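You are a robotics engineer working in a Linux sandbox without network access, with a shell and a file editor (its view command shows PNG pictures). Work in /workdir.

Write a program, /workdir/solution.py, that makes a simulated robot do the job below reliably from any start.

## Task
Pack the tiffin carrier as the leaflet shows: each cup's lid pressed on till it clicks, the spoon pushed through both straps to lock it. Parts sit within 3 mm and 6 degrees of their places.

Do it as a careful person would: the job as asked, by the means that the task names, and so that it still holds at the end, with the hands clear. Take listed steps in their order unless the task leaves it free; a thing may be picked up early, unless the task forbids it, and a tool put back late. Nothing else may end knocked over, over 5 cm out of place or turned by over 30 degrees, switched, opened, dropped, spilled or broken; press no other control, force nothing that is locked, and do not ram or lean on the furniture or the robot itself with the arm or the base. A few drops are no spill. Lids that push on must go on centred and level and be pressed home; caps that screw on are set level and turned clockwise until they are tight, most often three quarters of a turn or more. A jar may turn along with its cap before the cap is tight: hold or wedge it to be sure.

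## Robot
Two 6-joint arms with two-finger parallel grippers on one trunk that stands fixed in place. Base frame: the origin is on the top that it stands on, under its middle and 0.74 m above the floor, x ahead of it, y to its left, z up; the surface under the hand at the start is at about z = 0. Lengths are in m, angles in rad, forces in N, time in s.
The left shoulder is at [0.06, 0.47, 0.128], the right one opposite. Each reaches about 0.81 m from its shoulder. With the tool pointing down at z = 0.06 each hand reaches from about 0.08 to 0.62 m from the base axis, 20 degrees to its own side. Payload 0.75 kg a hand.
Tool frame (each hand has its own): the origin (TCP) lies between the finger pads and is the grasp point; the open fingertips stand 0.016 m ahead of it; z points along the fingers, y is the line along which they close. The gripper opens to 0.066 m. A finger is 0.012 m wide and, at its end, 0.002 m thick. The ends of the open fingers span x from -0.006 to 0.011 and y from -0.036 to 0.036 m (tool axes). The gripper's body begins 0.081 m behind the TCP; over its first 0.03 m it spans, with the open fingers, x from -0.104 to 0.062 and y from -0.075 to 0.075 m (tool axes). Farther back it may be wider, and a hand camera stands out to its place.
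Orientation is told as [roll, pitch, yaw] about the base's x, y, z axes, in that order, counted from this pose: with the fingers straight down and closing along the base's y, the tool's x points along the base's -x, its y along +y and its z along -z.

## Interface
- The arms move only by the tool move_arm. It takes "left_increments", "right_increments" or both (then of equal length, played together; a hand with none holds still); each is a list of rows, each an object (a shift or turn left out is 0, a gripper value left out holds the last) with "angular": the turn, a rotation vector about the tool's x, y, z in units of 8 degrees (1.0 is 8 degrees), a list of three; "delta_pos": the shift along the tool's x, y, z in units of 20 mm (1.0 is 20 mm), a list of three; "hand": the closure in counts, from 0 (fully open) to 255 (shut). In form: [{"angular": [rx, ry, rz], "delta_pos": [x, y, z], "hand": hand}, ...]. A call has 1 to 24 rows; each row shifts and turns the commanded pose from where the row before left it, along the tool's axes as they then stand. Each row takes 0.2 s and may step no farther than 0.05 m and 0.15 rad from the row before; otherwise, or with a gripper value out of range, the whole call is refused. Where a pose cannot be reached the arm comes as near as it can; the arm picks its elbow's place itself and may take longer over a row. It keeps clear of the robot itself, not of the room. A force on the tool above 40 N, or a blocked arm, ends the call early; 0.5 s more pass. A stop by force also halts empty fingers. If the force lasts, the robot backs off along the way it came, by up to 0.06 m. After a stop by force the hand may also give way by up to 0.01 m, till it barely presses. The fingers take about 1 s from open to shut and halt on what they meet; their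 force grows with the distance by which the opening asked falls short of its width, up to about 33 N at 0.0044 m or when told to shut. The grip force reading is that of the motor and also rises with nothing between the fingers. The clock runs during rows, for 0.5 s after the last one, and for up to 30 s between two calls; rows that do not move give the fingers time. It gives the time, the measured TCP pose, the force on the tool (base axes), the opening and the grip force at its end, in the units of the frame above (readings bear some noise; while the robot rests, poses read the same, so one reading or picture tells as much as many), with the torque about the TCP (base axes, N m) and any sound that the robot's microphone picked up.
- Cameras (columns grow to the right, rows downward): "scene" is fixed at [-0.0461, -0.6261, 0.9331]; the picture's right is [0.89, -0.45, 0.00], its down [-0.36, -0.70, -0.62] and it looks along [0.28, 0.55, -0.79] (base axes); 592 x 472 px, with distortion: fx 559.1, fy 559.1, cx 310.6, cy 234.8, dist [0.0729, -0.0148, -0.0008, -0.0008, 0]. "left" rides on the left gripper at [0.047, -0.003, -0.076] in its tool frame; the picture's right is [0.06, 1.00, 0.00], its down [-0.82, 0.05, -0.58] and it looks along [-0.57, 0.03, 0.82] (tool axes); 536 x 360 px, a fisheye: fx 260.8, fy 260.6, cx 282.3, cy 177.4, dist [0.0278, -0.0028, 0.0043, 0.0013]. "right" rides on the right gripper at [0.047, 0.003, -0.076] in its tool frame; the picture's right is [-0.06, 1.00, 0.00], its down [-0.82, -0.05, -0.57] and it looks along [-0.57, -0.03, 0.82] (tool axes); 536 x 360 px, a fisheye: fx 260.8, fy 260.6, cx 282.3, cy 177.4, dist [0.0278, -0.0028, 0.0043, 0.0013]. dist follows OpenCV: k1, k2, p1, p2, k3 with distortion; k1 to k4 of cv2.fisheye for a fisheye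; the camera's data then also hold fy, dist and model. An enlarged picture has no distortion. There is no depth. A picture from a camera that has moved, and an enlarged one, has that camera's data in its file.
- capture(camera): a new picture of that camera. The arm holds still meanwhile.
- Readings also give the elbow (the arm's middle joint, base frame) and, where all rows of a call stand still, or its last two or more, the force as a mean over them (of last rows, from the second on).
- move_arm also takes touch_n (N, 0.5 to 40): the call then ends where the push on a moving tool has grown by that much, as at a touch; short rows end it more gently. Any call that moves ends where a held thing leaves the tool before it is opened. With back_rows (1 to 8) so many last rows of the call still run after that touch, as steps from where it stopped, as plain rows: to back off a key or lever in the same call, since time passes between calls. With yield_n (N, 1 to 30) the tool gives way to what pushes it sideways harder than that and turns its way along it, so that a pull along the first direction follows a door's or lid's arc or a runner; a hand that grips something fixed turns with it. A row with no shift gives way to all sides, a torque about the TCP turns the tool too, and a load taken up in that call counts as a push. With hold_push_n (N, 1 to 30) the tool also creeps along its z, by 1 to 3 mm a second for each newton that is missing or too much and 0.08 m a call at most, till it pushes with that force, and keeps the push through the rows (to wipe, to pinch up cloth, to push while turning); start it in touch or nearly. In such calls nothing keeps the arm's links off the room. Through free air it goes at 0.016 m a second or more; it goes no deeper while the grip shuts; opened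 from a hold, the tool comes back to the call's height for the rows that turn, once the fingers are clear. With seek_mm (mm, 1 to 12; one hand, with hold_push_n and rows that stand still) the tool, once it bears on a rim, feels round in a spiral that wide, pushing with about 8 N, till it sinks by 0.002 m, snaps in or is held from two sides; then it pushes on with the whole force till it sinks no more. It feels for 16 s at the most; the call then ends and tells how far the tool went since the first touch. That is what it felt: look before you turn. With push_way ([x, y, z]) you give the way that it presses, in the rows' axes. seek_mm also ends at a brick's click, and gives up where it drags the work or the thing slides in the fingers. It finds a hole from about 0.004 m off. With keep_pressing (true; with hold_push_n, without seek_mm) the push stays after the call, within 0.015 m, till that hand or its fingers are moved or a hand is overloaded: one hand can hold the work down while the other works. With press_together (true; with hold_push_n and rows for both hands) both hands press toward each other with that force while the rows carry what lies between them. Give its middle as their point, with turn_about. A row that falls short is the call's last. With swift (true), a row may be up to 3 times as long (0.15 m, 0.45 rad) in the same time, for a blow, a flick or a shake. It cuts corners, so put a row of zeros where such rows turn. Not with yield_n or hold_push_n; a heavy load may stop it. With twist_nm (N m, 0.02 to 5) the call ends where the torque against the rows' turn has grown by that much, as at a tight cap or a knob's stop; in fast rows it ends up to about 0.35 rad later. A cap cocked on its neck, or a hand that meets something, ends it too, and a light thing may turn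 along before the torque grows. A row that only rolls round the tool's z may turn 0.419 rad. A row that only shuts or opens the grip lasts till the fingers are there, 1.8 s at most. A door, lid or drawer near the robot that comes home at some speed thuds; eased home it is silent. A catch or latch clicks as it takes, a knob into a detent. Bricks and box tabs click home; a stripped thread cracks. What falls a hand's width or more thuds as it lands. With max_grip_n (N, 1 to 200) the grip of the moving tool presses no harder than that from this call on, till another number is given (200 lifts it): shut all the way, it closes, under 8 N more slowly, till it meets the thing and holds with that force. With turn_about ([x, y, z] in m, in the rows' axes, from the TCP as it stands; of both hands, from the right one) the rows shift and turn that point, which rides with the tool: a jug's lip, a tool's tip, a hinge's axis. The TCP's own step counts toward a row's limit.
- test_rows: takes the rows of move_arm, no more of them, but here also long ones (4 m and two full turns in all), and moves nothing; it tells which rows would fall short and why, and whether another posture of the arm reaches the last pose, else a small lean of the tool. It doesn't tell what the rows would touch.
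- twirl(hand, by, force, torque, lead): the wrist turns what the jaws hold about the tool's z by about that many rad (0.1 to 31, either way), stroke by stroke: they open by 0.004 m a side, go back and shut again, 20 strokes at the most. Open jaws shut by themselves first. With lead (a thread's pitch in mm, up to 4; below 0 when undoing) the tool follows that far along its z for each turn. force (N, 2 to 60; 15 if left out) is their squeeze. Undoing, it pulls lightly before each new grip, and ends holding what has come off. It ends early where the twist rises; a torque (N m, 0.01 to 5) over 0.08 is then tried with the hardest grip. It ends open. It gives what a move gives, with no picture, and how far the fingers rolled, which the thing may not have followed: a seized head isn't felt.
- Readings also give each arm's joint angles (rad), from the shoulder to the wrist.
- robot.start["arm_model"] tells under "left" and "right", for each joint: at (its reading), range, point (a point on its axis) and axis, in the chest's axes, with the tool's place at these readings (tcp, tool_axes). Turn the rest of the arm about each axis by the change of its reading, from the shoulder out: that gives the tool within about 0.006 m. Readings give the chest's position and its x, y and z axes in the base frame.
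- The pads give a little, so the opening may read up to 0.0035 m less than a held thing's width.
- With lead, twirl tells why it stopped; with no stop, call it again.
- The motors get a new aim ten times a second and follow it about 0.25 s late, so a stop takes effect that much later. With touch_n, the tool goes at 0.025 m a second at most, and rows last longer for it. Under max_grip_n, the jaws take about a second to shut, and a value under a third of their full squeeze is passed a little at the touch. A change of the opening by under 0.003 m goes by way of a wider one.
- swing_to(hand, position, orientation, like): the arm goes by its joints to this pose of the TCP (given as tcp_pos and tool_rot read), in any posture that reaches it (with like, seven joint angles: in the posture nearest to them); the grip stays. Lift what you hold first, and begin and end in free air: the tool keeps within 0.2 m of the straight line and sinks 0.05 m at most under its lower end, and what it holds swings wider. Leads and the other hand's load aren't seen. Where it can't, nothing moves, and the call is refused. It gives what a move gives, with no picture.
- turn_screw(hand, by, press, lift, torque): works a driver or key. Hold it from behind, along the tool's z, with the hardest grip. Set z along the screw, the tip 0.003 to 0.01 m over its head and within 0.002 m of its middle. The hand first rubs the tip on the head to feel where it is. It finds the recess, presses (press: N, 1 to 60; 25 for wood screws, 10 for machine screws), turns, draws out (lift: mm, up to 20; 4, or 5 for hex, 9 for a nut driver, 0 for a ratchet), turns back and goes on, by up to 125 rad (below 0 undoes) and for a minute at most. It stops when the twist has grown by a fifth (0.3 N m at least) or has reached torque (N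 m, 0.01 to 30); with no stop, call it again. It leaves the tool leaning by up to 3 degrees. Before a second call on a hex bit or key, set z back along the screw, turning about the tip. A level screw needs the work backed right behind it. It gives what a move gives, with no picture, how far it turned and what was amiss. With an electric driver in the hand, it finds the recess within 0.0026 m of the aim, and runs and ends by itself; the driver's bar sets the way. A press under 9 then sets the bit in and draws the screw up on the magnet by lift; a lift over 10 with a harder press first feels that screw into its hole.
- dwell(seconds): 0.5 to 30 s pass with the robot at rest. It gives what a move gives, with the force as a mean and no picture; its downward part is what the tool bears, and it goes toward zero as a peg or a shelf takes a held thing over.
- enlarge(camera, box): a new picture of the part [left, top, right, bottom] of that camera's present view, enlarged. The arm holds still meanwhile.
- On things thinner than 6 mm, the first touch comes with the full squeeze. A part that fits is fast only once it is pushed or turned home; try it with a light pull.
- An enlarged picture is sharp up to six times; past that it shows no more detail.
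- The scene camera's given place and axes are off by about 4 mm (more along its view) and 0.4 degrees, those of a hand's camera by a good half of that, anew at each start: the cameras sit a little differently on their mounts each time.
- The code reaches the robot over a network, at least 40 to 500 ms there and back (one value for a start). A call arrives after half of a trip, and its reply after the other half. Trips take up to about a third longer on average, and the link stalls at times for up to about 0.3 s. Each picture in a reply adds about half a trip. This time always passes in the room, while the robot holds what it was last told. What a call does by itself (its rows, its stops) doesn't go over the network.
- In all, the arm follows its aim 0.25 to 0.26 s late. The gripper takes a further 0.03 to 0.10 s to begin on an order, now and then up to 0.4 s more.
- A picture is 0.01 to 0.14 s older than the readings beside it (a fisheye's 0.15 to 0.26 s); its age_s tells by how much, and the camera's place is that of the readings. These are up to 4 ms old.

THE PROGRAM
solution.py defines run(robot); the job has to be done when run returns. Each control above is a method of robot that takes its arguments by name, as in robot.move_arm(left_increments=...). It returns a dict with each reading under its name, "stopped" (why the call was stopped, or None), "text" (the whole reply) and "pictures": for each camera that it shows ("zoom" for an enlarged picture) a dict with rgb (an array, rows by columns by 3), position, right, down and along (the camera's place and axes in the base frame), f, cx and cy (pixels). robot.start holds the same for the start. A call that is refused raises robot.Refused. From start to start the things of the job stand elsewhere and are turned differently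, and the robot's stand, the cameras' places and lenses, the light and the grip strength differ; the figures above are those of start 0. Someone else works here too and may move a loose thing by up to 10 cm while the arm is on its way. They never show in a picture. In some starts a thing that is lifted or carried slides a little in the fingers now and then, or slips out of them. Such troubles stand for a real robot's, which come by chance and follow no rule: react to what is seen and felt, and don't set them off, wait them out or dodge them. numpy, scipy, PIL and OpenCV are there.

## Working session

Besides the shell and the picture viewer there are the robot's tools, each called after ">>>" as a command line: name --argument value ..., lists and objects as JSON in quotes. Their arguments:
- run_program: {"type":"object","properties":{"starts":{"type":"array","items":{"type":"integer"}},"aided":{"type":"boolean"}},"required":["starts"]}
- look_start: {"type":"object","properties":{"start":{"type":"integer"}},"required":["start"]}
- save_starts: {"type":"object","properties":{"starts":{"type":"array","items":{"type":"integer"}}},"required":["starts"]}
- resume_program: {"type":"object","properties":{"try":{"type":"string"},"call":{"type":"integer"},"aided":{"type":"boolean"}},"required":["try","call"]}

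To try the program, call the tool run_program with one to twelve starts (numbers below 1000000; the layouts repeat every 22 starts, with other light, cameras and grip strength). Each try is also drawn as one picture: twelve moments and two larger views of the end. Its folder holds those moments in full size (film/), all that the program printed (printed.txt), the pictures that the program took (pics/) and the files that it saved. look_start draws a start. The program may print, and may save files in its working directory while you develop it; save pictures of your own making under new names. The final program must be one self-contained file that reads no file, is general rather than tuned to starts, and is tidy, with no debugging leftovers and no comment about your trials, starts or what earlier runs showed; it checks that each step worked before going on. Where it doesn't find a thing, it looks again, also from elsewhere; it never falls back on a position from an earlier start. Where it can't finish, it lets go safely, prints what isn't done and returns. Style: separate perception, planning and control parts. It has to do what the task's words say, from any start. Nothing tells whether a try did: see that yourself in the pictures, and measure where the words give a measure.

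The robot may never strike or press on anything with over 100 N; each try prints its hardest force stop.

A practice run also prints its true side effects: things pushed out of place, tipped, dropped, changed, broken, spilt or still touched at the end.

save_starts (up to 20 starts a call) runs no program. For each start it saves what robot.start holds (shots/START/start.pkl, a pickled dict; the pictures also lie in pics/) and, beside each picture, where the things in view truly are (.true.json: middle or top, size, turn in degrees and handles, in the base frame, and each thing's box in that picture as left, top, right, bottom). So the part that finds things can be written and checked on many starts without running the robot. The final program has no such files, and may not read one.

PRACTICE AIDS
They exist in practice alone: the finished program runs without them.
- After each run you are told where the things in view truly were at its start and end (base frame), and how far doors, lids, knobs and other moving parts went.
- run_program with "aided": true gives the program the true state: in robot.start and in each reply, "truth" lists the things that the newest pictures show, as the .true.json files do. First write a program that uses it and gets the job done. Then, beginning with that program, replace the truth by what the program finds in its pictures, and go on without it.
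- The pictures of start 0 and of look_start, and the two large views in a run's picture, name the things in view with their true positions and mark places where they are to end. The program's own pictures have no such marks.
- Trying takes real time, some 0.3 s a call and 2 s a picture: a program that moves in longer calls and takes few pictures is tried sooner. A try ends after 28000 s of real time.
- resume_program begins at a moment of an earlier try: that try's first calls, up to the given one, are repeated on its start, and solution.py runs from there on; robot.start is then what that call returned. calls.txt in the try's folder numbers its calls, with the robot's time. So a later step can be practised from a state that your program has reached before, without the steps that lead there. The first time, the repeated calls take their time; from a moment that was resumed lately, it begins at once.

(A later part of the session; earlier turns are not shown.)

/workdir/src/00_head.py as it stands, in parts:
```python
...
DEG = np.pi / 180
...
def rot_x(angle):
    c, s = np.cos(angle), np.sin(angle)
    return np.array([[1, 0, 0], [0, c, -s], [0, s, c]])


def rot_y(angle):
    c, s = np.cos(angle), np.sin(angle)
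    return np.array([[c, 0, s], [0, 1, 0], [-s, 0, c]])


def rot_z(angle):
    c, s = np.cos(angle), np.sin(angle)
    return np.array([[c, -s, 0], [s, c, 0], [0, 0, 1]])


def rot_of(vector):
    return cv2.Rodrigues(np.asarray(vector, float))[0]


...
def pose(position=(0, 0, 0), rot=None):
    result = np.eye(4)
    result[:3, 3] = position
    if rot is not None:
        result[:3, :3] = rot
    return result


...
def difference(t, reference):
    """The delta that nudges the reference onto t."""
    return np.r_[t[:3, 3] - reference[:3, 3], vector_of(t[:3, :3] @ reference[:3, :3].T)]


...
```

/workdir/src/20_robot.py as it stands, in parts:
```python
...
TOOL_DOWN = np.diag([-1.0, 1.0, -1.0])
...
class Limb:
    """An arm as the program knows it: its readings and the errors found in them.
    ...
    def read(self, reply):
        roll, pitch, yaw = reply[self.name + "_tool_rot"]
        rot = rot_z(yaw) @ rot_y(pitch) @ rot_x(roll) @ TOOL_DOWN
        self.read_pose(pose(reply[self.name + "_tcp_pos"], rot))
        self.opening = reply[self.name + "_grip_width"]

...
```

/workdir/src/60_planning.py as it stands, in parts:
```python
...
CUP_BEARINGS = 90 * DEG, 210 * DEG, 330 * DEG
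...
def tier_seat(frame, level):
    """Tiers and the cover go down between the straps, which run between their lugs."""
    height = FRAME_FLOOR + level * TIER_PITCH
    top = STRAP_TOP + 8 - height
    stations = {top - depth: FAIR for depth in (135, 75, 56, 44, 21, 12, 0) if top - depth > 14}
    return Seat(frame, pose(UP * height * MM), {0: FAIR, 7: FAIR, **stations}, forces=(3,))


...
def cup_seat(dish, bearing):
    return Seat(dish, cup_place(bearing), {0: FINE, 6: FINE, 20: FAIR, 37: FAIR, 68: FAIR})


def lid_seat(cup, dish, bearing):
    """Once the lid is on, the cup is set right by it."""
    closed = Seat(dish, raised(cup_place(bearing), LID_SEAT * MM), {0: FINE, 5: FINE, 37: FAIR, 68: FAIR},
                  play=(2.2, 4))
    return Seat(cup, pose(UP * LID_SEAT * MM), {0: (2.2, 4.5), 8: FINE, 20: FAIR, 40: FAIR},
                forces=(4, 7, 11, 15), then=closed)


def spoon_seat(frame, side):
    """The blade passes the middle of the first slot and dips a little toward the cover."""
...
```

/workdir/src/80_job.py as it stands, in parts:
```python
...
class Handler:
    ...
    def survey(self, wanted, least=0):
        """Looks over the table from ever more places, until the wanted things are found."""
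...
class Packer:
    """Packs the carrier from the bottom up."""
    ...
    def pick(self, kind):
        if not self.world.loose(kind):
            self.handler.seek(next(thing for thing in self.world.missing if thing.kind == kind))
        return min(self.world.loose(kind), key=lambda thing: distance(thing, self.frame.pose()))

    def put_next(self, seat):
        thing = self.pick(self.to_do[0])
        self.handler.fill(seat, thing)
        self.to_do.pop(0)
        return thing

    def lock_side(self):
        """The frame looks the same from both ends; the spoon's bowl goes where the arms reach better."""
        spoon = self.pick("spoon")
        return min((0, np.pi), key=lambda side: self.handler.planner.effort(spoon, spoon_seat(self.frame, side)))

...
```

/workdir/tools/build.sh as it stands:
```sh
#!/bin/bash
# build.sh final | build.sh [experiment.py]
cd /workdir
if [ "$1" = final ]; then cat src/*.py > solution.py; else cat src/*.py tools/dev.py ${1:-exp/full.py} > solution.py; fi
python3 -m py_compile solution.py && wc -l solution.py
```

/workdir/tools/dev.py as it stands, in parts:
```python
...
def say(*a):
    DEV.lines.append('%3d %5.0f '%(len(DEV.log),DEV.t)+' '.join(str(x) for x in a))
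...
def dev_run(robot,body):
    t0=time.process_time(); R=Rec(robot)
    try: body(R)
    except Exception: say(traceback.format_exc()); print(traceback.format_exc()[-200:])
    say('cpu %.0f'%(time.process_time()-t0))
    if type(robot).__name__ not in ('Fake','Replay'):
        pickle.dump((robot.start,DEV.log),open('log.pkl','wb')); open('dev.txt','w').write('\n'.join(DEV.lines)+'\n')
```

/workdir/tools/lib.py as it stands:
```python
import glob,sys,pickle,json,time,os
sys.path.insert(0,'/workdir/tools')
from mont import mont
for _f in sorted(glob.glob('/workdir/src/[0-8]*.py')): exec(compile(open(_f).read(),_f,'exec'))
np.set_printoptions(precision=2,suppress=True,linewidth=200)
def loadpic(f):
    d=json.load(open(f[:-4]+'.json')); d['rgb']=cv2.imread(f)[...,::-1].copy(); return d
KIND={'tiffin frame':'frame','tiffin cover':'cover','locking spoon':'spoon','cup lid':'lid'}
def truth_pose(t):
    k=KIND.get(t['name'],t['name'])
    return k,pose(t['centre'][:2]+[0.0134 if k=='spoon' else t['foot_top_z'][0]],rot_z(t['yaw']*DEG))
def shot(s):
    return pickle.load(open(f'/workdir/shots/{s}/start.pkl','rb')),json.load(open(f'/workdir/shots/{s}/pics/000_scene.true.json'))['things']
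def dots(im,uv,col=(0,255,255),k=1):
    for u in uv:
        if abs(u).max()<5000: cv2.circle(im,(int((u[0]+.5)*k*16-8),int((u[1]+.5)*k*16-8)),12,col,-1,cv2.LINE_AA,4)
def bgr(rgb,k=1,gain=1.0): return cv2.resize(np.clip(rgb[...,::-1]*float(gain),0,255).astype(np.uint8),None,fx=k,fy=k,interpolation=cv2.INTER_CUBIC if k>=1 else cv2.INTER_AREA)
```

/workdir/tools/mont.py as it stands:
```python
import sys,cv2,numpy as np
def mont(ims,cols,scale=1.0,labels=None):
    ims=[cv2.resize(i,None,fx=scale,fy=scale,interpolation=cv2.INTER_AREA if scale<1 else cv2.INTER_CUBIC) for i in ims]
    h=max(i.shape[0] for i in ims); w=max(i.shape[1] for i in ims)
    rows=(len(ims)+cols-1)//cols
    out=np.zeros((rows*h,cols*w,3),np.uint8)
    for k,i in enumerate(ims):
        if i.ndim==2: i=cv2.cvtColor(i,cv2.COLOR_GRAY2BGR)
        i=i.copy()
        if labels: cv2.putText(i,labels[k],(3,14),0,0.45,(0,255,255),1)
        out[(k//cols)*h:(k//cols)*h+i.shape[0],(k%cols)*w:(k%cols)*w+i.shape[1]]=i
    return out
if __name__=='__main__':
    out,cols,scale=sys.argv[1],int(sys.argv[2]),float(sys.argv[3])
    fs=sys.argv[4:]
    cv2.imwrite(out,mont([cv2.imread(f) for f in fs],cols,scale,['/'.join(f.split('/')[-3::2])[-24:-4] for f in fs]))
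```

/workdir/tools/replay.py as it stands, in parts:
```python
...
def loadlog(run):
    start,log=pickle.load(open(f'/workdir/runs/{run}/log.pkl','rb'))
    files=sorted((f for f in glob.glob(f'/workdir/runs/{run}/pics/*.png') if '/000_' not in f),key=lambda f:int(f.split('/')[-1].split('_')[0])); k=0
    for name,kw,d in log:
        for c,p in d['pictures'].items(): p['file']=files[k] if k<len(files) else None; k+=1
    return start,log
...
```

```bash
cd /workdir && export OMP_NUM_THREADS=1 OPENBLAS_NUM_THREADS=1; time python3 tools/fake.py > /tmp/fake.out; cat /tmp/fake.out | sort | uniq -c; for n in 0 1 2 3 26 5 6 7 8 9 10 11 12 13 14 15 16 17 18 19 20 21; do echo "-- $n $(grep -h '== frame' /tmp/fake$n.txt | cut -c14-) relays $(grep -c RELAY /tmp/fake$n.txt) $(tail -1 /tmp/fake$n.txt)"; grep -h "added\|SETBACK\|Error\|cost [1-9][0-9]\|cost 9" /tmp/fake$n.txt | uniq | head -4 | cut -c1-130; done
```

```text
      2 Not finished: the lid could not be brought to its place. Not packed: lid, lid, cover, spoon.
      1 Not finished: the pickle cup could not be brought to its place. Not packed: pickle cup, lid, lid, lid, empty tier, chutney cup, chutney cup, chutney cup, lid, lid, lid, cover, spoon.
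      2 Not finished: the spoon could not be brought to its place. Not packed: spoon.
     18 lid: no arm can bring the lid to its place
     30 lid: there is no free way for the arm
     18 pickle cup: no arm can bring the pickle cup to its place
      3 pickle cup: there is no free way for the arm
     36 spoon: no arm can bring the spoon to its place
-- 0 frame [370. 160.] 13 relays 6 472  1197 cpu 26
-- 1 frame [360.  51.] 87 relays 4 459  1203 cpu 33
-- 2 frame [373. 151.] 81 relays 5 458  1165 cpu 27
-- 3 frame [348. 286.] 69 relays 1 374   919 cpu 18
  5    15 added empty tier [549. 724.]
329   792 == plan spoon at [548.  72.] by right cost 10.5/3.3 w 13 lean -50 RELAY [300.  -0.] cpu 2
-- 26 frame [372. 246.] 75 relays 1 297   750 cpu 18
297   750 ** SETBACK no arm can bring the lid to its place
297   750 ** SETBACK there is no free way for the arm
-- 5 frame [371.  99.] 83 relays 6 480  1235 cpu 26
374   953 == plan lid at [ 720. -154.] by right cost 9.3/3.3 w 12 lean -50 RELAY [180.  40.] cpu 1
-- 6 frame [185. 151.] 79 relays 4 464  1183 cpu 38
302   761 ** SETBACK there is no free way for the arm
303   762 ** SETBACK there is no free way for the arm
304   763 ** SETBACK there is no free way for the arm
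-- 7 frame [386. 103.] 68 relays 8 514  1324 cpu 37
 54   134 == plan pickle cup at [546.  70.] by left cost 9.5/1.6 w 3 lean -24 RELAY [180. -40.] cpu 5
-- 8 frame [386. 267.] 126 relays 2 400  1015 cpu 22
295   730 == plan lid at [683. -42.] by right cost 11.9/3.6 w 12 lean -54 RELAY [180.  40.] cpu 1
-- 9 frame [398. 200.] 93 relays 2 417  1042 cpu 30
  5    15 added cover [ 80. 625.]
 93   239 == plan pickle cup at [600. -67.] by right cost 9.8/2.8 w 54 lean -38 RELAY [140.  -0.] cpu 4
324   808 ** SETBACK there is no free way for the arm
325   809 ** SETBACK there is no free way for the arm
-- 10 frame [372. 125.] 96 relays 6 482  1240 cpu 32
-- 11 frame [432. 278.] 20 relays 0  92   229 cpu 7
  5    14 added empty tier [508. 746.]
 90   222 ** SETBACK no arm can bring the pickle cup to its place
-- 12 frame [199. 298.] 10 relays 1 375   918 cpu 22
-- 13 frame [354. 149.] 80 relays 20 313   782 cpu 34
313   782 ** SETBACK there is no free way for the arm
-- 14 frame [381. 227.] 87 relays 1 393   964 cpu 51
 65   170 ** SETBACK there is no free way for the arm
 66   172 ** SETBACK there is no free way for the arm
 67   173 ** SETBACK there is no free way for the arm
343   853 ** SETBACK there is no free way for the arm
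-- 15 frame [367. 231.] 99 relays 2 396   978 cpu 19
-- 16 frame [476. 286.] 112 relays 2 413  1022 cpu 30
321   793 ** SETBACK there is no free way for the arm
322   794 ** SETBACK there is no free way for the arm
323   795 ** SETBACK there is no free way for the arm
-- 17 frame [387.  74.] 94 relays 9 543  1417 cpu 45
-- 18 frame [351. 118.] 93 relays 9 546  1433 cpu 40
-- 19 frame [362. 133.] 63 relays 3 399   995 cpu 49
398   990 ** SETBACK no arm can bring the spoon to its place
-- 20 frame [274. 149.] 4 relays 2 403  1016 cpu 26
-- 21 frame [185. 318.] 3 relays 1 373   917 cpu 19
real	5m31.868s
user	10m48.549s
sys	0m0.257s
```

```bash
cd /workdir && cat > exp/short.py <<'E'
def pack(self):
    self.to_do=["rice tier","empty tier","empty tier","chutney cup","lid","cover","spoon"]
    self.handler.survey(list(self.world.missing), least=2)
    say('== missing',[t.kind for t in self.world.missing])
    self.pick("frame")
    self.put_next(tier_seat(self.frame, 0))
    side = self.lock_side()
    self.put_next(tier_seat(self.frame, 1)); dish=self.put_next(tier_seat(self.frame, 2))
    b=CUP_BEARINGS[1]+side
    cup=self.put_next(cup_seat(dish,b)); self.put_next(lid_seat(cup,dish,b))
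    self.put_next(tier_seat(self.frame, 3))
    self.put_next(spoon_seat(self.frame, side))
Packer.pack=pack
body=run
def run(robot): dev_run(robot,body)
E
tools/build.sh exp/short.py
```

```text
2123 solution.py
```

>>> run_program --starts '[0,3,12,17]' --aided true

```text
start 0: the program ran to its end; ended at 811 s after 525 calls; force stops 0; side effects: tf rice is still touched; picture: runs/013_start0/film.png
truly, at the start (base frame, m): tiffin frame middle [0.367, 0.162, 0.102], turned -167.0 degrees; rice tier middle [0.141, 0.313, 0.031], turned -17.0 degrees; empty tier middle [0.326, 0.339, 0.031], turned -1.0 degrees; pickle cup middle [0.153, 0.007, 0.016], turned 91.0 degrees; pickle cup middle [0.082, -0.138, 0.016], turned -6.0 degrees; pickle cup middle [0.146, 0.118, 0.016], turned 99.0 degrees; empty tier middle [0.541, 0.535, 0.031], turned -83.0 degrees; chutney cup middle [0.437, 0.024, 0.016], turned -26.0 degrees; chutney cup middle [0.344, -0.158, 0.016], turned 4.0 degrees; chutney cup middle [0.408, -0.066, 0.016], turned -105.0 degrees; tiffin cover middle [0.317, 0.519, 0.025], turned -70.0 degrees; locking spoon middle [0.5, -0.152, 0.013], turned -90.0 degrees; cup lid middle [0.101, -0.257, 0.01], turned -63.0 degrees; cup lid middle [0.19, -0.112, 0.01], turned 3.0 degrees; cup lid middle [0.6, -0.248, 0.01], turned 70.0 degrees; cup lid middle [0.238, 0.009, 0.01], turned -177.0 degrees
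truly, at the end (base frame, m): tiffin frame middle [0.364, 0.159, 0.102], turned -168.0 degrees; rice tier middle [0.039, 0.276, 0.194], turned 51.0 degrees; empty tier middle [0.326, 0.339, 0.031], turned -1.0 degrees; pickle cup middle [0.153, 0.007, 0.016], turned 91.0 degrees; pickle cup middle [0.082, -0.138, 0.016], turned -6.0 degrees; pickle cup middle [0.146, 0.118, 0.016], turned 99.0 degrees; empty tier middle [0.541, 0.535, 0.031], turned -83.0 degrees; chutney cup middle [0.437, 0.024, 0.016], turned -26.0 degrees; chutney cup middle [0.344, -0.158, 0.016], turned 4.0 degrees; chutney cup middle [0.408, -0.066, 0.016], turned -105.0 degrees; tiffin cover middle [0.317, 0.519, 0.025], turned -70.0 degrees; locking spoon middle [0.5, -0.152, 0.013], turned -90.0 degrees; cup lid middle [0.101, -0.257, 0.01], turned -63.0 degrees; cup lid middle [0.19, -0.112, 0.01], turned 3.0 degrees; cup lid middle [0.6, -0.248, 0.01], turned 70.0 degrees; cup lid middle [0.238, 0.009, 0.01], turned -177.0 degrees
rice tier: it has been moved
rice tier: it has been moved
rice tier: it does not go in
rice tier: it does not go in
rice tier: it does not go in
rice tier: it does not go in
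rice tier: it does not go in
rice tier: it does not go in
rice tier: there is no free way for the arm
rice tier: there is no free way for the arm
rice tier: there is no free way for the arm
rice tier: there is no free way for the arm
rice tier: there is no free way for the arm
rice tier: it does not go in
rice tier: there is no free way for the arm
Not finished: the rice tier could not be brought to its place. Not packed: rice tier, empty tier, empty tier, chutney cup, lid, cover, spoon.

start 3: the program ran to its end; ended at 695 s after 524 calls; force stops 0; side effects: ks leaflet was pushed out of place; picture: runs/013_start3/film.png
truly, at the start (base frame, m): tiffin frame middle [0.346, 0.289, 0.102], turned 69.0 degrees; rice tier middle [0.269, 0.53, 0.031], turned -72.0 degrees; empty tier middle [0.465, 0.478, 0.031], turned 8.0 degrees; pickle cup middle [0.178, 0.176, 0.016], turned 20.0 degrees; pickle cup middle [0.268, 0.15, 0.016], turned -91.0 degrees; pickle cup middle [0.491, 0.307, 0.016], turned -55.0 degrees; empty tier middle [0.549, 0.724, 0.031], turned 51.0 degrees; chutney cup middle [0.174, 0.274, 0.016], turned -29.0 degrees; chutney cup middle [0.294, 0.035, 0.016], turned 75.0 degrees; chutney cup middle [0.417, 0.134, 0.016], turned 115.0 degrees; tiffin cover middle [0.28, 0.726, 0.025], turned -156.0 degrees; locking spoon middle [0.541, 0.073, 0.013], turned -95.0 degrees; cup lid middle [0.243, -0.079, 0.01], turned 1.0 degrees; cup lid middle [0.447, 0.044, 0.01], turned 69.0 degrees; cup lid middle [0.465, -0.074, 0.01], turned -99.0 degrees; cup lid middle [0.07, 0.11, 0.01], turned -105.0 degrees
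truly, at the end (base frame, m): tiffin frame middle [0.341, 0.292, 0.102], turned 65.0 degrees; rice tier middle [0.342, 0.292, 0.036], turned -115.0 degrees; empty tier middle [0.341, 0.292, 0.092], turned -115.0 degrees; pickle cup middle [0.178, 0.176, 0.016], turned 20.0 degrees; pickle cup middle [0.268, 0.15, 0.016], turned -91.0 degrees; pickle cup middle [0.498, 0.318, 0.016], turned -71.0 degrees; empty tier middle [0.342, 0.292, 0.148], turned 38.0 degrees; chutney cup middle [0.294, 0.036, 0.016], turned 75.0 degrees; chutney cup middle [0.414, 0.133, 0.025], turned 125.0 degrees; tiffin cover middle [0.341, 0.291, 0.198], turned -115.0 degrees; locking spoon middle [0.413, 0.192, 0.003], turned -120.0 degrees; cup lid middle [0.243, -0.079, 0.01], turned 1.0 degrees; cup lid middle [0.465, -0.074, 0.01], turned -99.0 degrees; cup lid middle [0.07, 0.11, 0.01], turned -105.0 degrees; cup lid middle [0.099, -0.069, 0.01], turned 152.0 degrees; cup lid middle [0.375, -0.121, 0.01], turned 144.0 degrees
lid: it is not where it was
spoon: the arm stopped: stopped in row 18 (right hand): the held thing left the tool; the commanded pose is now the measured one
spoon: it has slipped out of the fingers
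spoon: the fingers missed it
spoon: it has been moved
spoon: the fingers missed it
spoon: the fingers missed it
spoon: the fingers missed it
spoon: the fingers missed it
spoon: the fingers missed it
spoon: the fingers missed it
spoon: the fingers missed it
spoon: it has been moved
spoon: the fingers missed it
spoon: the fingers missed it
spoon: the fingers missed it
spoon: no arm can bring the spoon to its place
Not finished: the spoon could not be brought to its place. Not packed: spoon.

start 12: the program ran to its end; ended at 836 s after 638 calls; force stops 0; side effects: none; picture: runs/013_start12/film.png
truly, at the start (base frame, m): tiffin frame middle [0.197, 0.304, 0.102], turned 10.0 degrees; rice tier middle [0.252, 0.537, 0.031], turned -86.0 degrees; empty tier middle [0.446, 0.546, 0.031], turned -88.0 degrees; pickle cup middle [0.24, 0.118, 0.016], turned -32.0 degrees; pickle cup middle [0.285, 0.014, 0.016], turned 52.0 degrees; pickle cup middle [0.502, 0.351, 0.016], turned 90.0 degrees; empty tier middle [0.544, 0.723, 0.031], turned 8.0 degrees; chutney cup middle [0.395, -0.002, 0.016], turned -98.0 degrees; chutney cup middle [0.417, 0.151, 0.016], turned 5.0 degrees; chutney cup middle [0.367, 0.386, 0.016], turned -91.0 degrees; tiffin cover middle [0.316, 0.795, 0.025], turned -111.0 degrees; locking spoon middle [0.513, 0.021, 0.013], turned -88.0 degrees; cup lid middle [0.088, 0.086, 0.01], turned -55.0 degrees; cup lid middle [0.464, 0.235, 0.01], turned 132.0 degrees; cup lid middle [0.337, 0.116, 0.01], turned 66.0 degrees; cup lid middle [0.194, 0.011, 0.01], turned -115.0 degrees
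truly, at the end (base frame, m): tiffin frame middle [0.218, 0.307, 0.102], turned 13.0 degrees; rice tier middle [0.218, 0.307, 0.036], turned -166.0 degrees; empty tier middle [0.219, 0.307, 0.092], turned -166.0 degrees; pickle cup middle [0.24, 0.118, 0.016], turned -32.0 degrees; pickle cup middle [0.285, 0.014, 0.016], turned 52.0 degrees; pickle cup middle [0.502, 0.351, 0.016], turned 90.0 degrees; empty tier middle [0.218, 0.308, 0.148], turned 13.0 degrees; chutney cup middle [0.395, -0.002, 0.016], turned -98.0 degrees; chutney cup middle [0.417, 0.151, 0.016], turned 5.0 degrees; tiffin cover middle [0.218, 0.307, 0.198], turned -166.0 degrees; locking spoon middle [0.19, 0.3, 0.182], turned -166.0 degrees; cup lid middle [0.088, 0.086, 0.01], turned -55.0 degrees; cup lid middle [0.464, 0.235, 0.01], turned 132.0 degrees; cup lid middle [0.194, 0.011, 0.01], turned -115.0 degrees; cup lid middle [0.291, -0.096, 0.01], turned 166.0 degrees; cup lid middle [0.39, -0.094, 0.01], turned 100.0 degrees
rice tier: it is not where it was
empty tier: it has been moved
empty tier: it has been moved
empty tier: it does not go in
empty tier: it does not go in
spoon: the fingers missed it
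spoon: it does not go in
spoon: it does not go in

start 17: the program ran to its end; ended at 165 s after 86 calls; force stops 0; side effects: none; picture: runs/013_start17/film.png
truly, at the start (base frame, m): tiffin frame middle [0.389, 0.076, 0.102], turned -86.0 degrees; rice tier middle [0.161, 0.136, 0.031], turned -86.0 degrees; empty tier middle [0.44, 0.247, 0.031], turned -178.0 degrees; pickle cup middle [0.139, -0.083, 0.016], turned -164.0 degrees; pickle cup middle [0.123, -0.217, 0.016], turned -56.0 degrees; pickle cup middle [0.437, -0.061, 0.016], turned -97.0 degrees; empty tier middle [0.43, 0.453, 0.031], turned -143.0 degrees; chutney cup middle [0.201, 0.004, 0.016], turned 154.0 degrees; chutney cup middle [0.228, -0.113, 0.016], turned -130.0 degrees; chutney cup middle [0.588, -0.24, 0.016], turned 167.0 degrees; tiffin cover middle [0.148, 0.324, 0.025], turned 2.0 degrees; locking spoon middle [0.491, -0.267, 0.013], turned -89.0 degrees; cup lid middle [0.325, -0.106, 0.01], turned -15.0 degrees; cup lid middle [0.276, -0.211, 0.01], turned -67.0 degrees; cup lid middle [0.404, -0.207, 0.01], turned 29.0 degrees; cup lid middle [0.126, -0.347, 0.01], turned 40.0 degrees
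truly, at the end (base frame, m): tiffin frame middle [0.386, 0.08, 0.102], turned -88.0 degrees; rice tier middle [0.412, 0.08, 0.068], turned -9.0 degrees; empty tier middle [0.44, 0.247, 0.031], turned -178.0 degrees; pickle cup middle [0.139, -0.083, 0.016], turned -164.0 degrees; pickle cup middle [0.123, -0.217, 0.016], turned -56.0 degrees; pickle cup middle [0.437, -0.061, 0.016], turned -97.0 degrees; empty tier middle [0.43, 0.453, 0.031], turned -143.0 degrees; chutney cup middle [0.201, 0.004, 0.016], turned 154.0 degrees; chutney cup middle [0.228, -0.113, 0.016], turned -130.0 degrees; chutney cup middle [0.588, -0.24, 0.016], turned 167.0 degrees; tiffin cover middle [0.148, 0.324, 0.025], turned 2.0 degrees; locking spoon middle [0.491, -0.267, 0.013], turned -89.0 degrees; cup lid middle [0.325, -0.106, 0.01], turned -15.0 degrees; cup lid middle [0.276, -0.211, 0.01], turned -67.0 degrees; cup lid middle [0.404, -0.207, 0.01], turned 29.0 degrees; cup lid middle [0.126, -0.347, 0.01], turned 40.0 degrees
rice tier: the arm stopped: stopped in row 6 (left hand): the held thing left the tool; the commanded pose is now the measured one
rice tier: it has slipped out of the fingers
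Not finished: the rice tier is nowhere to be seen. Not packed: rice tier, empty tier, empty tier, chutney cup, lid, cover, spoon.
```

```bash
cd /workdir; grep -v "see .* \(lid\|pickle\|chutney\|leaflet\|cover\|spoon\|empty\)" runs/013_start0/dev.txt | cut -c1-170 | sed -n 1,75p
```

```text
  2     6   mv l [301 471 310] miss [1.3 0.7 0.5] dq [ 2.9  4.6 -5.5  0.   1.   2.8] F [4.1, -1.0, 2.3]
  5    15   mv r [  60 -880  311] miss [-0.1  0.3  0.6] dq [-1.2 -2.1  0.9  2.1 -0.8 -4.3] F [1.4, -7.1, 5.7]
 15    31   mv l [300 470 310] miss [0.5 0.3 0.4] dq [ 0.8  1.4 -2.6  0.6  0.3 -1.2] F [4.8, 0.9, 5.7]
 16    31    fit left mount n 198 q 0.81 sur 3 [ 2.2  0.8 -3.8 -1.   1.1 -1.1]
 16    31    fit left align n 661 q 0.67 sur 1 [-8.4 -7.8 -6.  -2.1 34.8 -7. ]
 16    31    see left frame True n 79 q 85 sur 7 [ 1.7  0.9 -1.1] [ 0.1 -0.1  0.3] err [ 1.3 -4.  -0.3] yaw 0.6 tilt 0.0/0
 18    41   mv r [ 281 -460  309] miss [ 0.8  0.1 -0.6] dq [-1.5 -0.8  2.5  1.8 -6.3  2.5] F [1.1, 0.2, -3.5]
 19    41    fit right mount n 198 q 0.79 sur 5 [-1.2 -0.7 -4.3 -4.3  0.6  5.4]
 19    41    fit right align n 910 q 0.72 sur 2 [  0.1  14.6   7.2  20.4 -10.3  -0.2]
 19    41    see right frame True n 231 q 60 sur 3 [ 0.7 -0.3  0.5] [-0.  -0.1 -0.1] err [ 1.1 -3.9 -0.3] yaw 0.5 tilt 0.0/0
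 19    41 == missing []
 19    41 == plan rice tier at [142. 312.] by left cost 0.4/0.0 w 3 lean 0 cpu 0
 21    51   mv r [  61 -880  310] miss [ 0.7  0.3 -0.3] dq [ 2.7  1.1 -0.6 -2.   2.9  0.8] F [0.6, -3.4, 1.6]
 22    55   mv l [163 371 135] miss [ 0.  -0.6 -0.2] dq [-3.   2.3 -0.3  0.1 -1.7 -4. ] F [-1.6, -1.5, 0.0]
 23    56   grip 66.0 -> 66.0 0.1
 24    56    fit left mount n 198 q 0.77 sur 1 [ 0.1 -0.1 -0.4  0.4  1.2 -0.5]
 24    56    fit left align n 675 q 0.65 sur 6 [  0.3  -0.1   2.1 -13.1   2.2  11.5]
 24    56    see left rice tier True n 130 q 74/79 sur 4 [ 0.9 -1.5 -1.8] [-0.1 -0.2  0. ] err [ 1.4 -1.4 -0. ] yaw -43.7 tilt 0.0/0
 24    56 ** SETBACK it has been moved
 24    56 == plan rice tier at [142. 312.] by left cost 0.3/0.0 w 3 lean -0 cpu 0
 25    60   mv l [199 340 135] miss [ 0.5  0.5 -0.2] dq [ 4.2  1.3  0.  -0.4  0.1  0.4] F [2.5, -1.0, 0.5]
 26    61   grip 66.0 -> 66.0 0.1
 27    61    fit left mount n 198 q 0.75 sur 0 [-0.  -0.1 -0.2  0.5  1.   0.1]
 27    61    fit left align n 1123 q 0.63 sur 18 [ -0.3   1.8   5.  -14.1   6.6   6.6]
 27    61    see left rice tier True n 152 q 75/72 sur 6 [0.1 1.1 1. ] [-0.3  0.3  0.1] err [ 1.6 -1.3 -0. ] yaw -0.1 tilt 0.0/0
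 27    61 ** SETBACK it has been moved
 27    61 == plan rice tier at [143. 312.] by left cost 0.4/0.0 w 3 lean 0 cpu 0
 28    66   mv l [164 370 135] miss [ 0.3 -0.4 -0.3] dq [ 5.1  2.8 -0.2 -4.1 -2.   1.5] F [1.7, -2.3, -0.4]
 29    67   grip 66.0 -> 66.0 0.1
 30    67    fit left mount n 198 q 0.76 sur 1 [ 0.   0.  -0.1 -1.   3.   0.5]
 30    67    fit left align n 679 q 0.61 sur 5 [-0.8  2.5  0.1 -2.2  3.4  4.3]
 30    67    see left rice tier True n 130 q 78/84 sur 11 [-0.6  1.5  0.3] [-0.3  0.  -0.4] err [ 1.7 -0.8 -0. ] yaw -0.2 tilt 0.0/0
 31    70   mv l [164 372  93] miss [0.1 0.9 1.3] dq [ 3.8 -5.6 -1.6  1.1  5.9  4.4] F [1.3, -0.9, -3.7]
 32    70    see left rice tier True n 205 q 75/71 sur 8 [0.7 0.6 0.8] [-0.2  0.   0. ] err [ 2.  -0.4 -0. ] yaw -0.3 tilt 0.0/0
 33    73   mv l [164 372  72] miss [-0.8  0.7  4.3] dq [ -1.1 -14.2  -8.4   1.4  23.8  -0.8] F [0.9, 1.3, -0.8]
 34    75   mv l [165 371  70] miss [ 0.1 -0.2  4.9] dq [ -4.2 -14.3 -10.7   3.6  21.6  -5.7] F [-1.9, 2.8, -4.1]
 35    77   mv l [164 373  69] miss [-0.7  1.1  4.5] dq [  1.2 -15.6  -8.4   1.3  25.3   1.6] F [2.2, -4.1, -5.1]
 36    78   mv l [164 372  70] miss [-1.1  0.7  4.6] dq [ -1.6 -14.2  -9.5   0.4  26.7   0.2] F [0.8, -2.3, -9.3]
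 37    80   mv l [164 372  70] miss [-0.5  0.5  4.7] dq [ -4.7 -15.6  -9.2   4.6  24.   -8.7] F [-0.9, 2.9, -6.9]
 38    82   mv l [164 372  70] miss [-0.8  0.6  5. ] dq [ -3.8 -15.1 -10.6   3.3  27.6  -5.3] F [3.5, -5.9, -8.6]
 39    83   grip 0.0 -> 3.3 33.6
 40    86   mv l [165 372 120] miss [ 0.7 -0.4  9.3] dq [  0.8 -18.8 -22.6   1.3  28.8   2.6] F [-0.4, 0.8, -1.6]
 41    86    see left rice tier True n 195 q 79/78 sur 2 [-0.4  1.1 -0.1] [ 1.   0.3 -0.2] err [ 1.2 -0.1  2.2] yaw 0.3 tilt 0.5/2
 42    92   mv l [359 214 317] miss [ 2.4 -4.6  6.7] dq [ -7.7  24.  -56.8   6.   26.8  -5.3] F [7.7, -5.8, 1.0]
 44    92    see left rice tier True n 195 q 73/84 sur 38 [ 0.1  0.5 -2. ] [ 1.8 -0.4 -0.8] err [ 0.4  3.2 -0.1] yaw -0.4 tilt 2.0/2
 44    92    see scene frame True n 488 q 76/82 sur 18 [1.3 2.9 0.2] [ 0.  -0.  -0.3] err [ 2.6 -2.  -0.3] yaw 0.1 tilt 0.0/0
 44    92    see left frame True n 62 q 94/94 sur 5 [-1.   1.4 -1. ] [ 0.2  0.2 -0. ] err [ 2.7 -1.7 -0.3] yaw 0.2 tilt 0.0/0
 44    92    see scene rice tier True n 238 q 75/76 sur 5 [ 2.9 -2.2 -3.2] [ 0.6 -0.1  1.2] err [ 2.8  1.6 -2.3] yaw 0.8 tilt 2.4/2
 44    92   AT rice tier True [  2.9  -8.7 237.8] [ 1.9 -1.5  0.7] 
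 45    96   mv l [359 220 287] miss [ 0.3 -3.1  5.6] dq [ -5.6   8.8 -30.6   0.   16.8  -9.9] F [-0.2, -1.0, -6.8]
 47    96    see left rice tier True n 201 q 86/86 sur 1 [0.1 0.1 0.1] [0.1 0.  0. ] err [ 3.3  1.1 -1.6] yaw 0.4 tilt 0.3/1
 47    96    see scene frame True n 507 q 81/81 sur 1 [-0.1  0.1  0.2] [-0. -0.  0.] err [ 2.6 -1.4 -0.3] yaw 0.2 tilt 0.0/0
 47    96    see left frame True n 80 q 84/82 sur 4 [ 0.5 -0.4  0.1] [-0.1 -0.1 -0. ] err [ 2.6 -1.5 -0.3] yaw 0.2 tilt 0.0/0
 47    96    see scene rice tier True n 262 q 75/75 sur 1 [ 0.1 -0.5 -0.3] [ 0.  -0.1  0. ] err [ 3.2  1.  -2. ] yaw 0.4 tilt 0.2/1
 47    96   AT rice tier True [ -0.1  -3.8 212. ] [-0.2 -0.1  0.2] 
 48    99   mv l [359 221 287] miss [ 0.4 -1.2  6. ] dq [ -1.7   3.5 -24.9  -0.   14.2  -2.6] F [-4.6, 3.5, -10.7]
 50    99    see left rice tier True n 200 q 87/89 sur 1 [0.  0.1 0. ] [0. 0. 0.] err [ 3.4  1.8 -2.2] yaw 0.2 tilt 0.4/1
 50    99    see scene frame True n 506 q 80/81 sur 1 [-0.1 -0.   0.2] [-0. -0.  0.] err [ 2.5 -1.4 -0.3] yaw 0.2 tilt 0.0/0
 50    99    see left frame True n 79 q 88/88 sur 3 [ 0.3 -0.2 -0. ] [-0. -0. -0.] err [ 2.5 -1.4 -0.3] yaw 0.2 tilt 0.0/0
 50    99    see scene rice tier True n 254 q 75/75 sur 1 [ 0.  -0.2 -0.1] [ 0.  -0.1 -0. ] err [ 3.4  1.8 -2.3] yaw 0.2 tilt 0.4/1
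 50    99   AT rice tier True [  0.6  -2.3 212.7] [-0.3 -0.2  0. ] 
 51   102   mv l [359 221 288] miss [ 1.  -1.8  6.6] dq [ -1.5   5.1 -29.   -0.8  14.5  -2.5] F [-0.7, 0.7, -9.0]
 53   102    see left rice tier True n 202 q 85/87 sur 1 [-0.   0.1  0. ] [0. 0. 0.] err [ 3.5  1.6 -2.5] yaw 0.2 tilt 0.5/1
 53   102    see scene frame True n 506 q 80/80 sur 1 [-0.1 -0.1  0.1] [-0. -0.  0.] err [ 2.5 -1.4 -0.3] yaw 0.2 tilt 0.0/0
 53   102    see left frame True n 78 q 87/86 sur 3 [ 0.2 -0.  -0. ] [-0. -0. -0.] err [ 2.5 -1.4 -0.3] yaw 0.2 tilt 0.1/0
 53   102    see scene rice tier True n 255 q 77/76 sur 1 [-0.  -0.2 -0.1] [ 0. -0.  0.] err [ 3.5  1.6 -2.5] yaw 0.2 tilt 0.5/1
 53   102   AT rice tier True [  0.7  -2.6 213.5] [-0.4 -0.3  0. ] 
 54   105   mv l [359 223 289] miss [ 0.8 -0.1  8.2] dq [  1.5   0.3 -28.2  -0.3  16.3  -1.7] F [-2.2, 3.6, -10.4]
 56   105    see left rice tier True n 202 q 87/89 sur 0 [ 0.   0.1 -0. ] [0. 0. 0.] err [ 2.7  0.9 -2.8] yaw 0.3 tilt 0.7/1
 56   105    see scene frame True n 503 q 82/82 sur 1 [-0.1 -0.   0.1] [-0. -0.  0.] err [ 2.5 -1.4 -0.3] yaw 0.2 tilt 0.1/0
 56   105    see left frame True n 77 q 89/92 sur 2 [ 0.2 -0.2  0. ] [-0. -0. -0.] err [ 2.5 -1.4 -0.3] yaw 0.2 tilt 0.1/0
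 56   105    see scene rice tier True n 255 q 76/78 sur 1 [-0.1 -0.2  0.1] [ 0. -0.  0.] err [ 2.7  0.8 -2.8] yaw 0.4 tilt 0.7/1
 56   105   AT rice tier True [  1.3  -1.5 215.2] [-0.5 -0.3  0.2] 
 57   108   mv l [358 223 290] miss [0.2 0.3 9.4] dq [  1.4  -0.6 -30.8  -0.3  20.5   2.7] F [-3.9, 2.8, -10.2]
 59   108    see left rice tier True n 202 q 86/87 sur 1 [ 0.   0.1 -0. ] [0. 0. 0.] err [ 2.8  1.4 -2.9] yaw 1.0 tilt 0.7/1
```

```bash
cd /workdir && export OMP_NUM_THREADS=1 OPENBLAS_NUM_THREADS=1 && cat > /tmp/a.py <<'E'
exec(open('/workdir/tools/lib.py').read()); exec(open('/workdir/tools/replay.py').read())
np.set_printoptions(precision=1)
start,log=loadlog(sys.argv[1]); a,b=int(sys.argv[2]),int(sys.argv[3])
L=Limb('left',start); aim=L.pose()
for i,(n,k,d) in enumerate(log[:b],1):
    if n=='swing_to' and k['hand']=='left':
        r,p,y=k['orientation']; aim=pose(k['position'],rot_z(y)@rot_y(p)@rot_x(r)@TOOL_DOWN)
    for r in k.get('left_increments',[]): aim=aim@pose(np.array(r.get('delta_pos',[0,0,0]))*.02,rot_of(np.array(r.get('angular',[0,0,0]))*8*DEG))
    if 'left_tcp_pos' in d and i>=a:
        L.read(d); print(i,n,len(k.get('left_increments',[])),d['time'],'aim',aim[:3,3]*1e3,'meas-aim',difference(L.pose(),aim)*1e3,'F',d['left_force'])
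print(log[int(sys.argv[4])-1][2]['text'])
E
python3 /tmp/a.py 013_start0 22 75 33; grep "  mv" runs/013_start0/dev.txt | awk 'NR%8==0' | cut -c1-120
```

```text
22 move_arm 14 54.9 aim [161.1 369.4 137.1] meas-aim [-0.9  0.4 -2.3  8.6  8.5  1.2] F [-1.6, -1.5, 0.0]
23 move_arm 1 56.0 aim [161.1 369.4 137.1] meas-aim [-0.9  0.4 -2.3  8.6  8.5  1.2] F [-1.6, -1.2, -0.1]
25 move_arm 12 60.3 aim [196.9 336.9 136.6] meas-aim [-0.5  1.5 -3.1 10.7 11.7  4.4] F [2.5, -1.0, 0.5]
26 move_arm 1 61.4 aim [196.9 336.9 136.6] meas-aim [-0.5  1.6 -3.1 10.7 11.7  4.4] F [5.8, -4.0, 1.7]
28 move_arm 12 65.7 aim [161.9 369.4 136.9] meas-aim [-0.6  0.6 -2.5  5.7 11.9  5.5] F [1.7, -2.3, -0.4]
29 move_arm 1 66.8 aim [161.9 369.4 136.9] meas-aim [-0.6  0.6 -2.6  7.6 11.4  4.4] F [1.3, -1.5, -0.5]
31 move_arm 8 70.2 aim [161.5 370.   94. ] meas-aim [-1.   2.1 -0.8  7.5  7.6  0.6] F [1.3, -0.9, -3.7]
33 move_arm 7 73.2 aim [162.  370.   70.4] meas-aim [-2.1  2.2  2.5  9.2  9.4  0.2] F [0.9, 1.3, -0.8]
34 move_arm 4 75.0 aim [161.8 370.1  67. ] meas-aim [-1.   1.2  3.5  6.9  3.7  1.1] F [-1.9, 2.8, -4.1]
35 move_arm 4 76.7 aim [161.5 370.2  66.5] meas-aim [-1.5  2.3  3.6  7.9  7.3 -0.2] F [2.2, -4.1, -5.1]
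36 move_arm 4 78.4 aim [161.3 370.3  66. ] meas-aim [-1.7  1.8  4.2  7.8  8.2 -1.4] F [0.8, -2.3, -9.3]
37 move_arm 4 80.2 aim [161.1 370.5  65.5] meas-aim [-0.9  1.5  4.8  7.5  1.9  2.4] F [-0.9, 2.9, -6.9]
38 move_arm 4 81.9 aim [161.  370.7  65. ] meas-aim [-1.1  1.4  5.6  7.6  3.9 -0.3] F [3.5, -5.9, -8.6]
39 move_arm 1 83.2 aim [161.  370.7  65. ] meas-aim [-0.8  1.3  6.3  4.8  1.6  1.7] F [4.1, -6.0, -0.4]
40 move_arm 8 85.7 aim [161.1 370.5 110.9] meas-aim [ 0.2  1.4  9.3  1.  -6.1 -3. ] F [-0.4, 0.8, -1.6]
42 move_arm 20 91.6 aim [353.1 219.1 316.6] meas-aim [ 3.8 -4.2  1.4 18.5  8.5  0.7] F [7.7, -5.8, 1.0]
45 move_arm 8 95.6 aim [352.9 224.1 289.5] meas-aim [ 1.5 -2.6  0.3 15.9 12.6  4.3] F [-0.2, -1.0, -6.8]
48 move_arm 4 98.7 aim [353.  224.7 290.2] meas-aim [ 1.5 -1.2  0.2 15.2 11.5  1.4] F [-4.6, 3.5, -10.7]
51 move_arm 4 101.8 aim [352.9 224.9 290.5] meas-aim [ 2.1 -1.8  0.6 13.4 10.6  1.4] F [-0.7, 0.7, -9.0]
54 move_arm 4 105.0 aim [352.9 225.2 290.8] meas-aim [ 1.9 -0.3  1.9 12.8  9.2  3.6] F [-2.2, 3.6, -10.4]
57 move_arm 4 108.2 aim [352.9 225.2 290.8] meas-aim [ 1.4  0.2  3.  13.3  9.4 -0.5] F [-3.9, 2.8, -10.2]
60 move_arm 4 111.3 aim [352.9 225.3 290.7] meas-aim [ 1.2  0.1  2.8 15.5 10.   6. ] F [-8.9, 7.4, -15.3]
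63 move_arm 4 114.4 aim [352.9 225.3 290.7] meas-aim [ 1.   0.2  3.1 15.4 12.   4.6] F [-9.7, 8.5, -16.2]
66 move_arm 5 117.7 aim [352.9 225.4 290.7] meas-aim [ 0.8 -0.2  3.8 14.3  9.7 -1.9] F [-8.8, 6.1, -14.4]
69 move_arm 5 121.0 aim [352.9 225.4 290.7] meas-aim [ 1.2  0.7  3.8 11.6  9.1  1.4] F [-4.7, 4.0, -9.9]
72 move_arm 5 124.3 aim [352.9 225.3 290.6] meas-aim [ 0.6  0.1  1.9 15.7 12.8  3.7] F [-6.2, 3.8, -11.6]
75 move_arm 4 127.4 aim [352.9 225.4 290.6] meas-aim [ 0.5  0.3  2.3 15.7 13.7 -3.2] F [-7.0, 5.3, -13.0]
time: 73.2
left_tcp_pos: [0.1599, 0.3722, 0.0729]
left_tool_rot: [-0.014, 0.026, -0.298]
left_force: [0.9, 1.3, -0.8]
left_wrist_torque: [-0.11, -0.02, 0.0]
left_grip_width: 0.0183
left_grasp_force: 0.1
left_joint angles: [0.742, -0.616, 0.0, 2.653, 0.026, 1.122, 0.431]
left_elbow: [-0.0321, 0.554, 0.4068]
right_tcp_pos: [0.0665, -0.8789, 0.3087]
right_tool_rot: [0.024, -0.014, -1.57]
right_force: [0.0, -0.3, 0.5]
right_wrist_torque: [0.08, 0.03, 0.02]
right_grip_width: 0.066
right_grasp_force: 0.0
right_joint angles: [-1.567, 0.22, 0.0, 1.011, 0.024, 1.899, 0.01]
right_elbow: [0.06, -0.593, 0.4081]
left joints allow a turn about the tool's z of: [3.491, -2.618]
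chest position: [0.0002, -0.0, 0.128]
chest axes: [[1.0, 0.0, 0.0], [0.0, 1.0, 0.0], [0.0, 0.0, 1.0]]
 28    66   mv l [164 370 135] miss [ 0.3 -0.4 -0.3] dq [ 5.1  2.8 -0.2 -4.1 -2.   1.5] F [1.7, -2.3, -0.4]
 40    86   mv l [165 372 120] miss [ 0.7 -0.4  9.3] dq [  0.8 -18.8 -22.6   1.3  28.8   2.6] F [-0.4, 0.8, -1.6]
 63   114   mv l [358 223 290] miss [-0.1  0.3  9.4] dq [  0.6   0.6 -32.5  -0.1  24.   -3.1] F [-9.7, 8.5, -16.2]
 87   140   mv l [357 223 290] miss [-0.7  0.   9. ] dq [ -0.8  -0.6 -29.9  -0.1  22.6   2.5] F [-8.7, 7.9, -16.2]
112   167   mv l [358 222 290] miss [-0.2 -0.5  8.9] dq [ -3.2  -1.6 -28.2   4.1  17.3  -1. ] F [5.0, -2.0, -1.5]
136   193   mv l [359 222 287] miss [ 0.8 -0.5  6.2] dq [ -1.2   6.  -28.9   2.8  20.    0.5] F [2.8, -1.5, -4.4]
161   220   mv l [357 222 285] miss [-0.6 -0.9  4.4] dq [ -1.8   7.5 -25.   -2.1  22.7  -2. ] F [-5.5, 5.3, -15.3]
185   246   mv l [357 222 291] miss [-0.7 -0.4 10.4] dq [ -2.   -0.7 -34.5   0.8  24.3  -2.5] F [-6.8, 4.9, -12.1]
209   273   mv l [357 223 291] miss [-0.3 -0.1 10.4] dq [ -0.9  -0.1 -35.1   0.9  24.6   1. ] F [-3.4, 3.3, -9.9]
232   308   mv l [102 306  74] miss [-0.2  2.4 -2.9] dq [ 6.4  0.1 10.5 -3.4 -5.8  7.8] F [2.3, -4.4, -7.3]
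253   338   mv l [102 305 103] miss [-0.5  2.1 -2.7] dq [ 1.9  0.1  9.6 -1.2 -4.3  3.6] F [-2.2, -0.4, -6.7]
276   371   mv l [350 220 262] miss [-0.4 -1.1 -3.3] dq [-1.7  7.7  0.3 -2.3  2.8  3.7] F [-1.7, 1.2, -8.6]
296   397   mv l [344 216 263] miss [-0.7  0.7 -2.2] dq [-0.9 -0.3  7.1  1.  -0.7 -1.5] F [1.2, 1.9, -5.1]
319   424   mv l [344 215 275] miss [-0.3 -0.5 -0.9] dq [-0.9  3.6 -2.3 -1.9  3.6  3.9] F [4.7, -5.4, -1.5]
341   449   mv l [344 215 265] miss [-0.  -0.8  1.1] dq [-1.7  1.5 -4.9  0.6  3.1  4.6] F [3.6, -6.6, 1.1]
363   475   mv l [345 215 257] miss [ 1.1 -0.2  1.8] dq [ 1.  -2.1 -0.8  5.3 -4.3 -0.8] F [1.4, 0.6, -5.1]
386   501   mv l [342 215 261] miss [-1.4  0.5 -2.6] dq [-2.6  0.8  6.2 -1.5  2.1 -2.3] F [-1.1, 5.1, -11.0]
408   525   mv l [340 215 258] miss [-0.2  1.3  3.1] dq [ 0.9 -8.4 -0.1  1.   0.5 -2.3] F [0.1, 0.2, -2.7]
428   547   mv l [343 214 256] miss [1.2 0.6 3.2] dq [ 1.4 -2.9 -3.2  7.1  1.5 -5.3] F [0.3, 1.2, -3.1]
462   610   mv l [ 66 358 160] miss [-93.1 138.1  51.1] dq [-2218.5  -302.2   -12.6  1751.2   774.7 -4737.2] F [1.6, 4.1
504   748   mv l [122 343 167] miss [-37.  125.6  56.8] dq [-2040.1  -706.9   163.6  1904.5   726.  -4201.2] F [0.3, 5.6
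```

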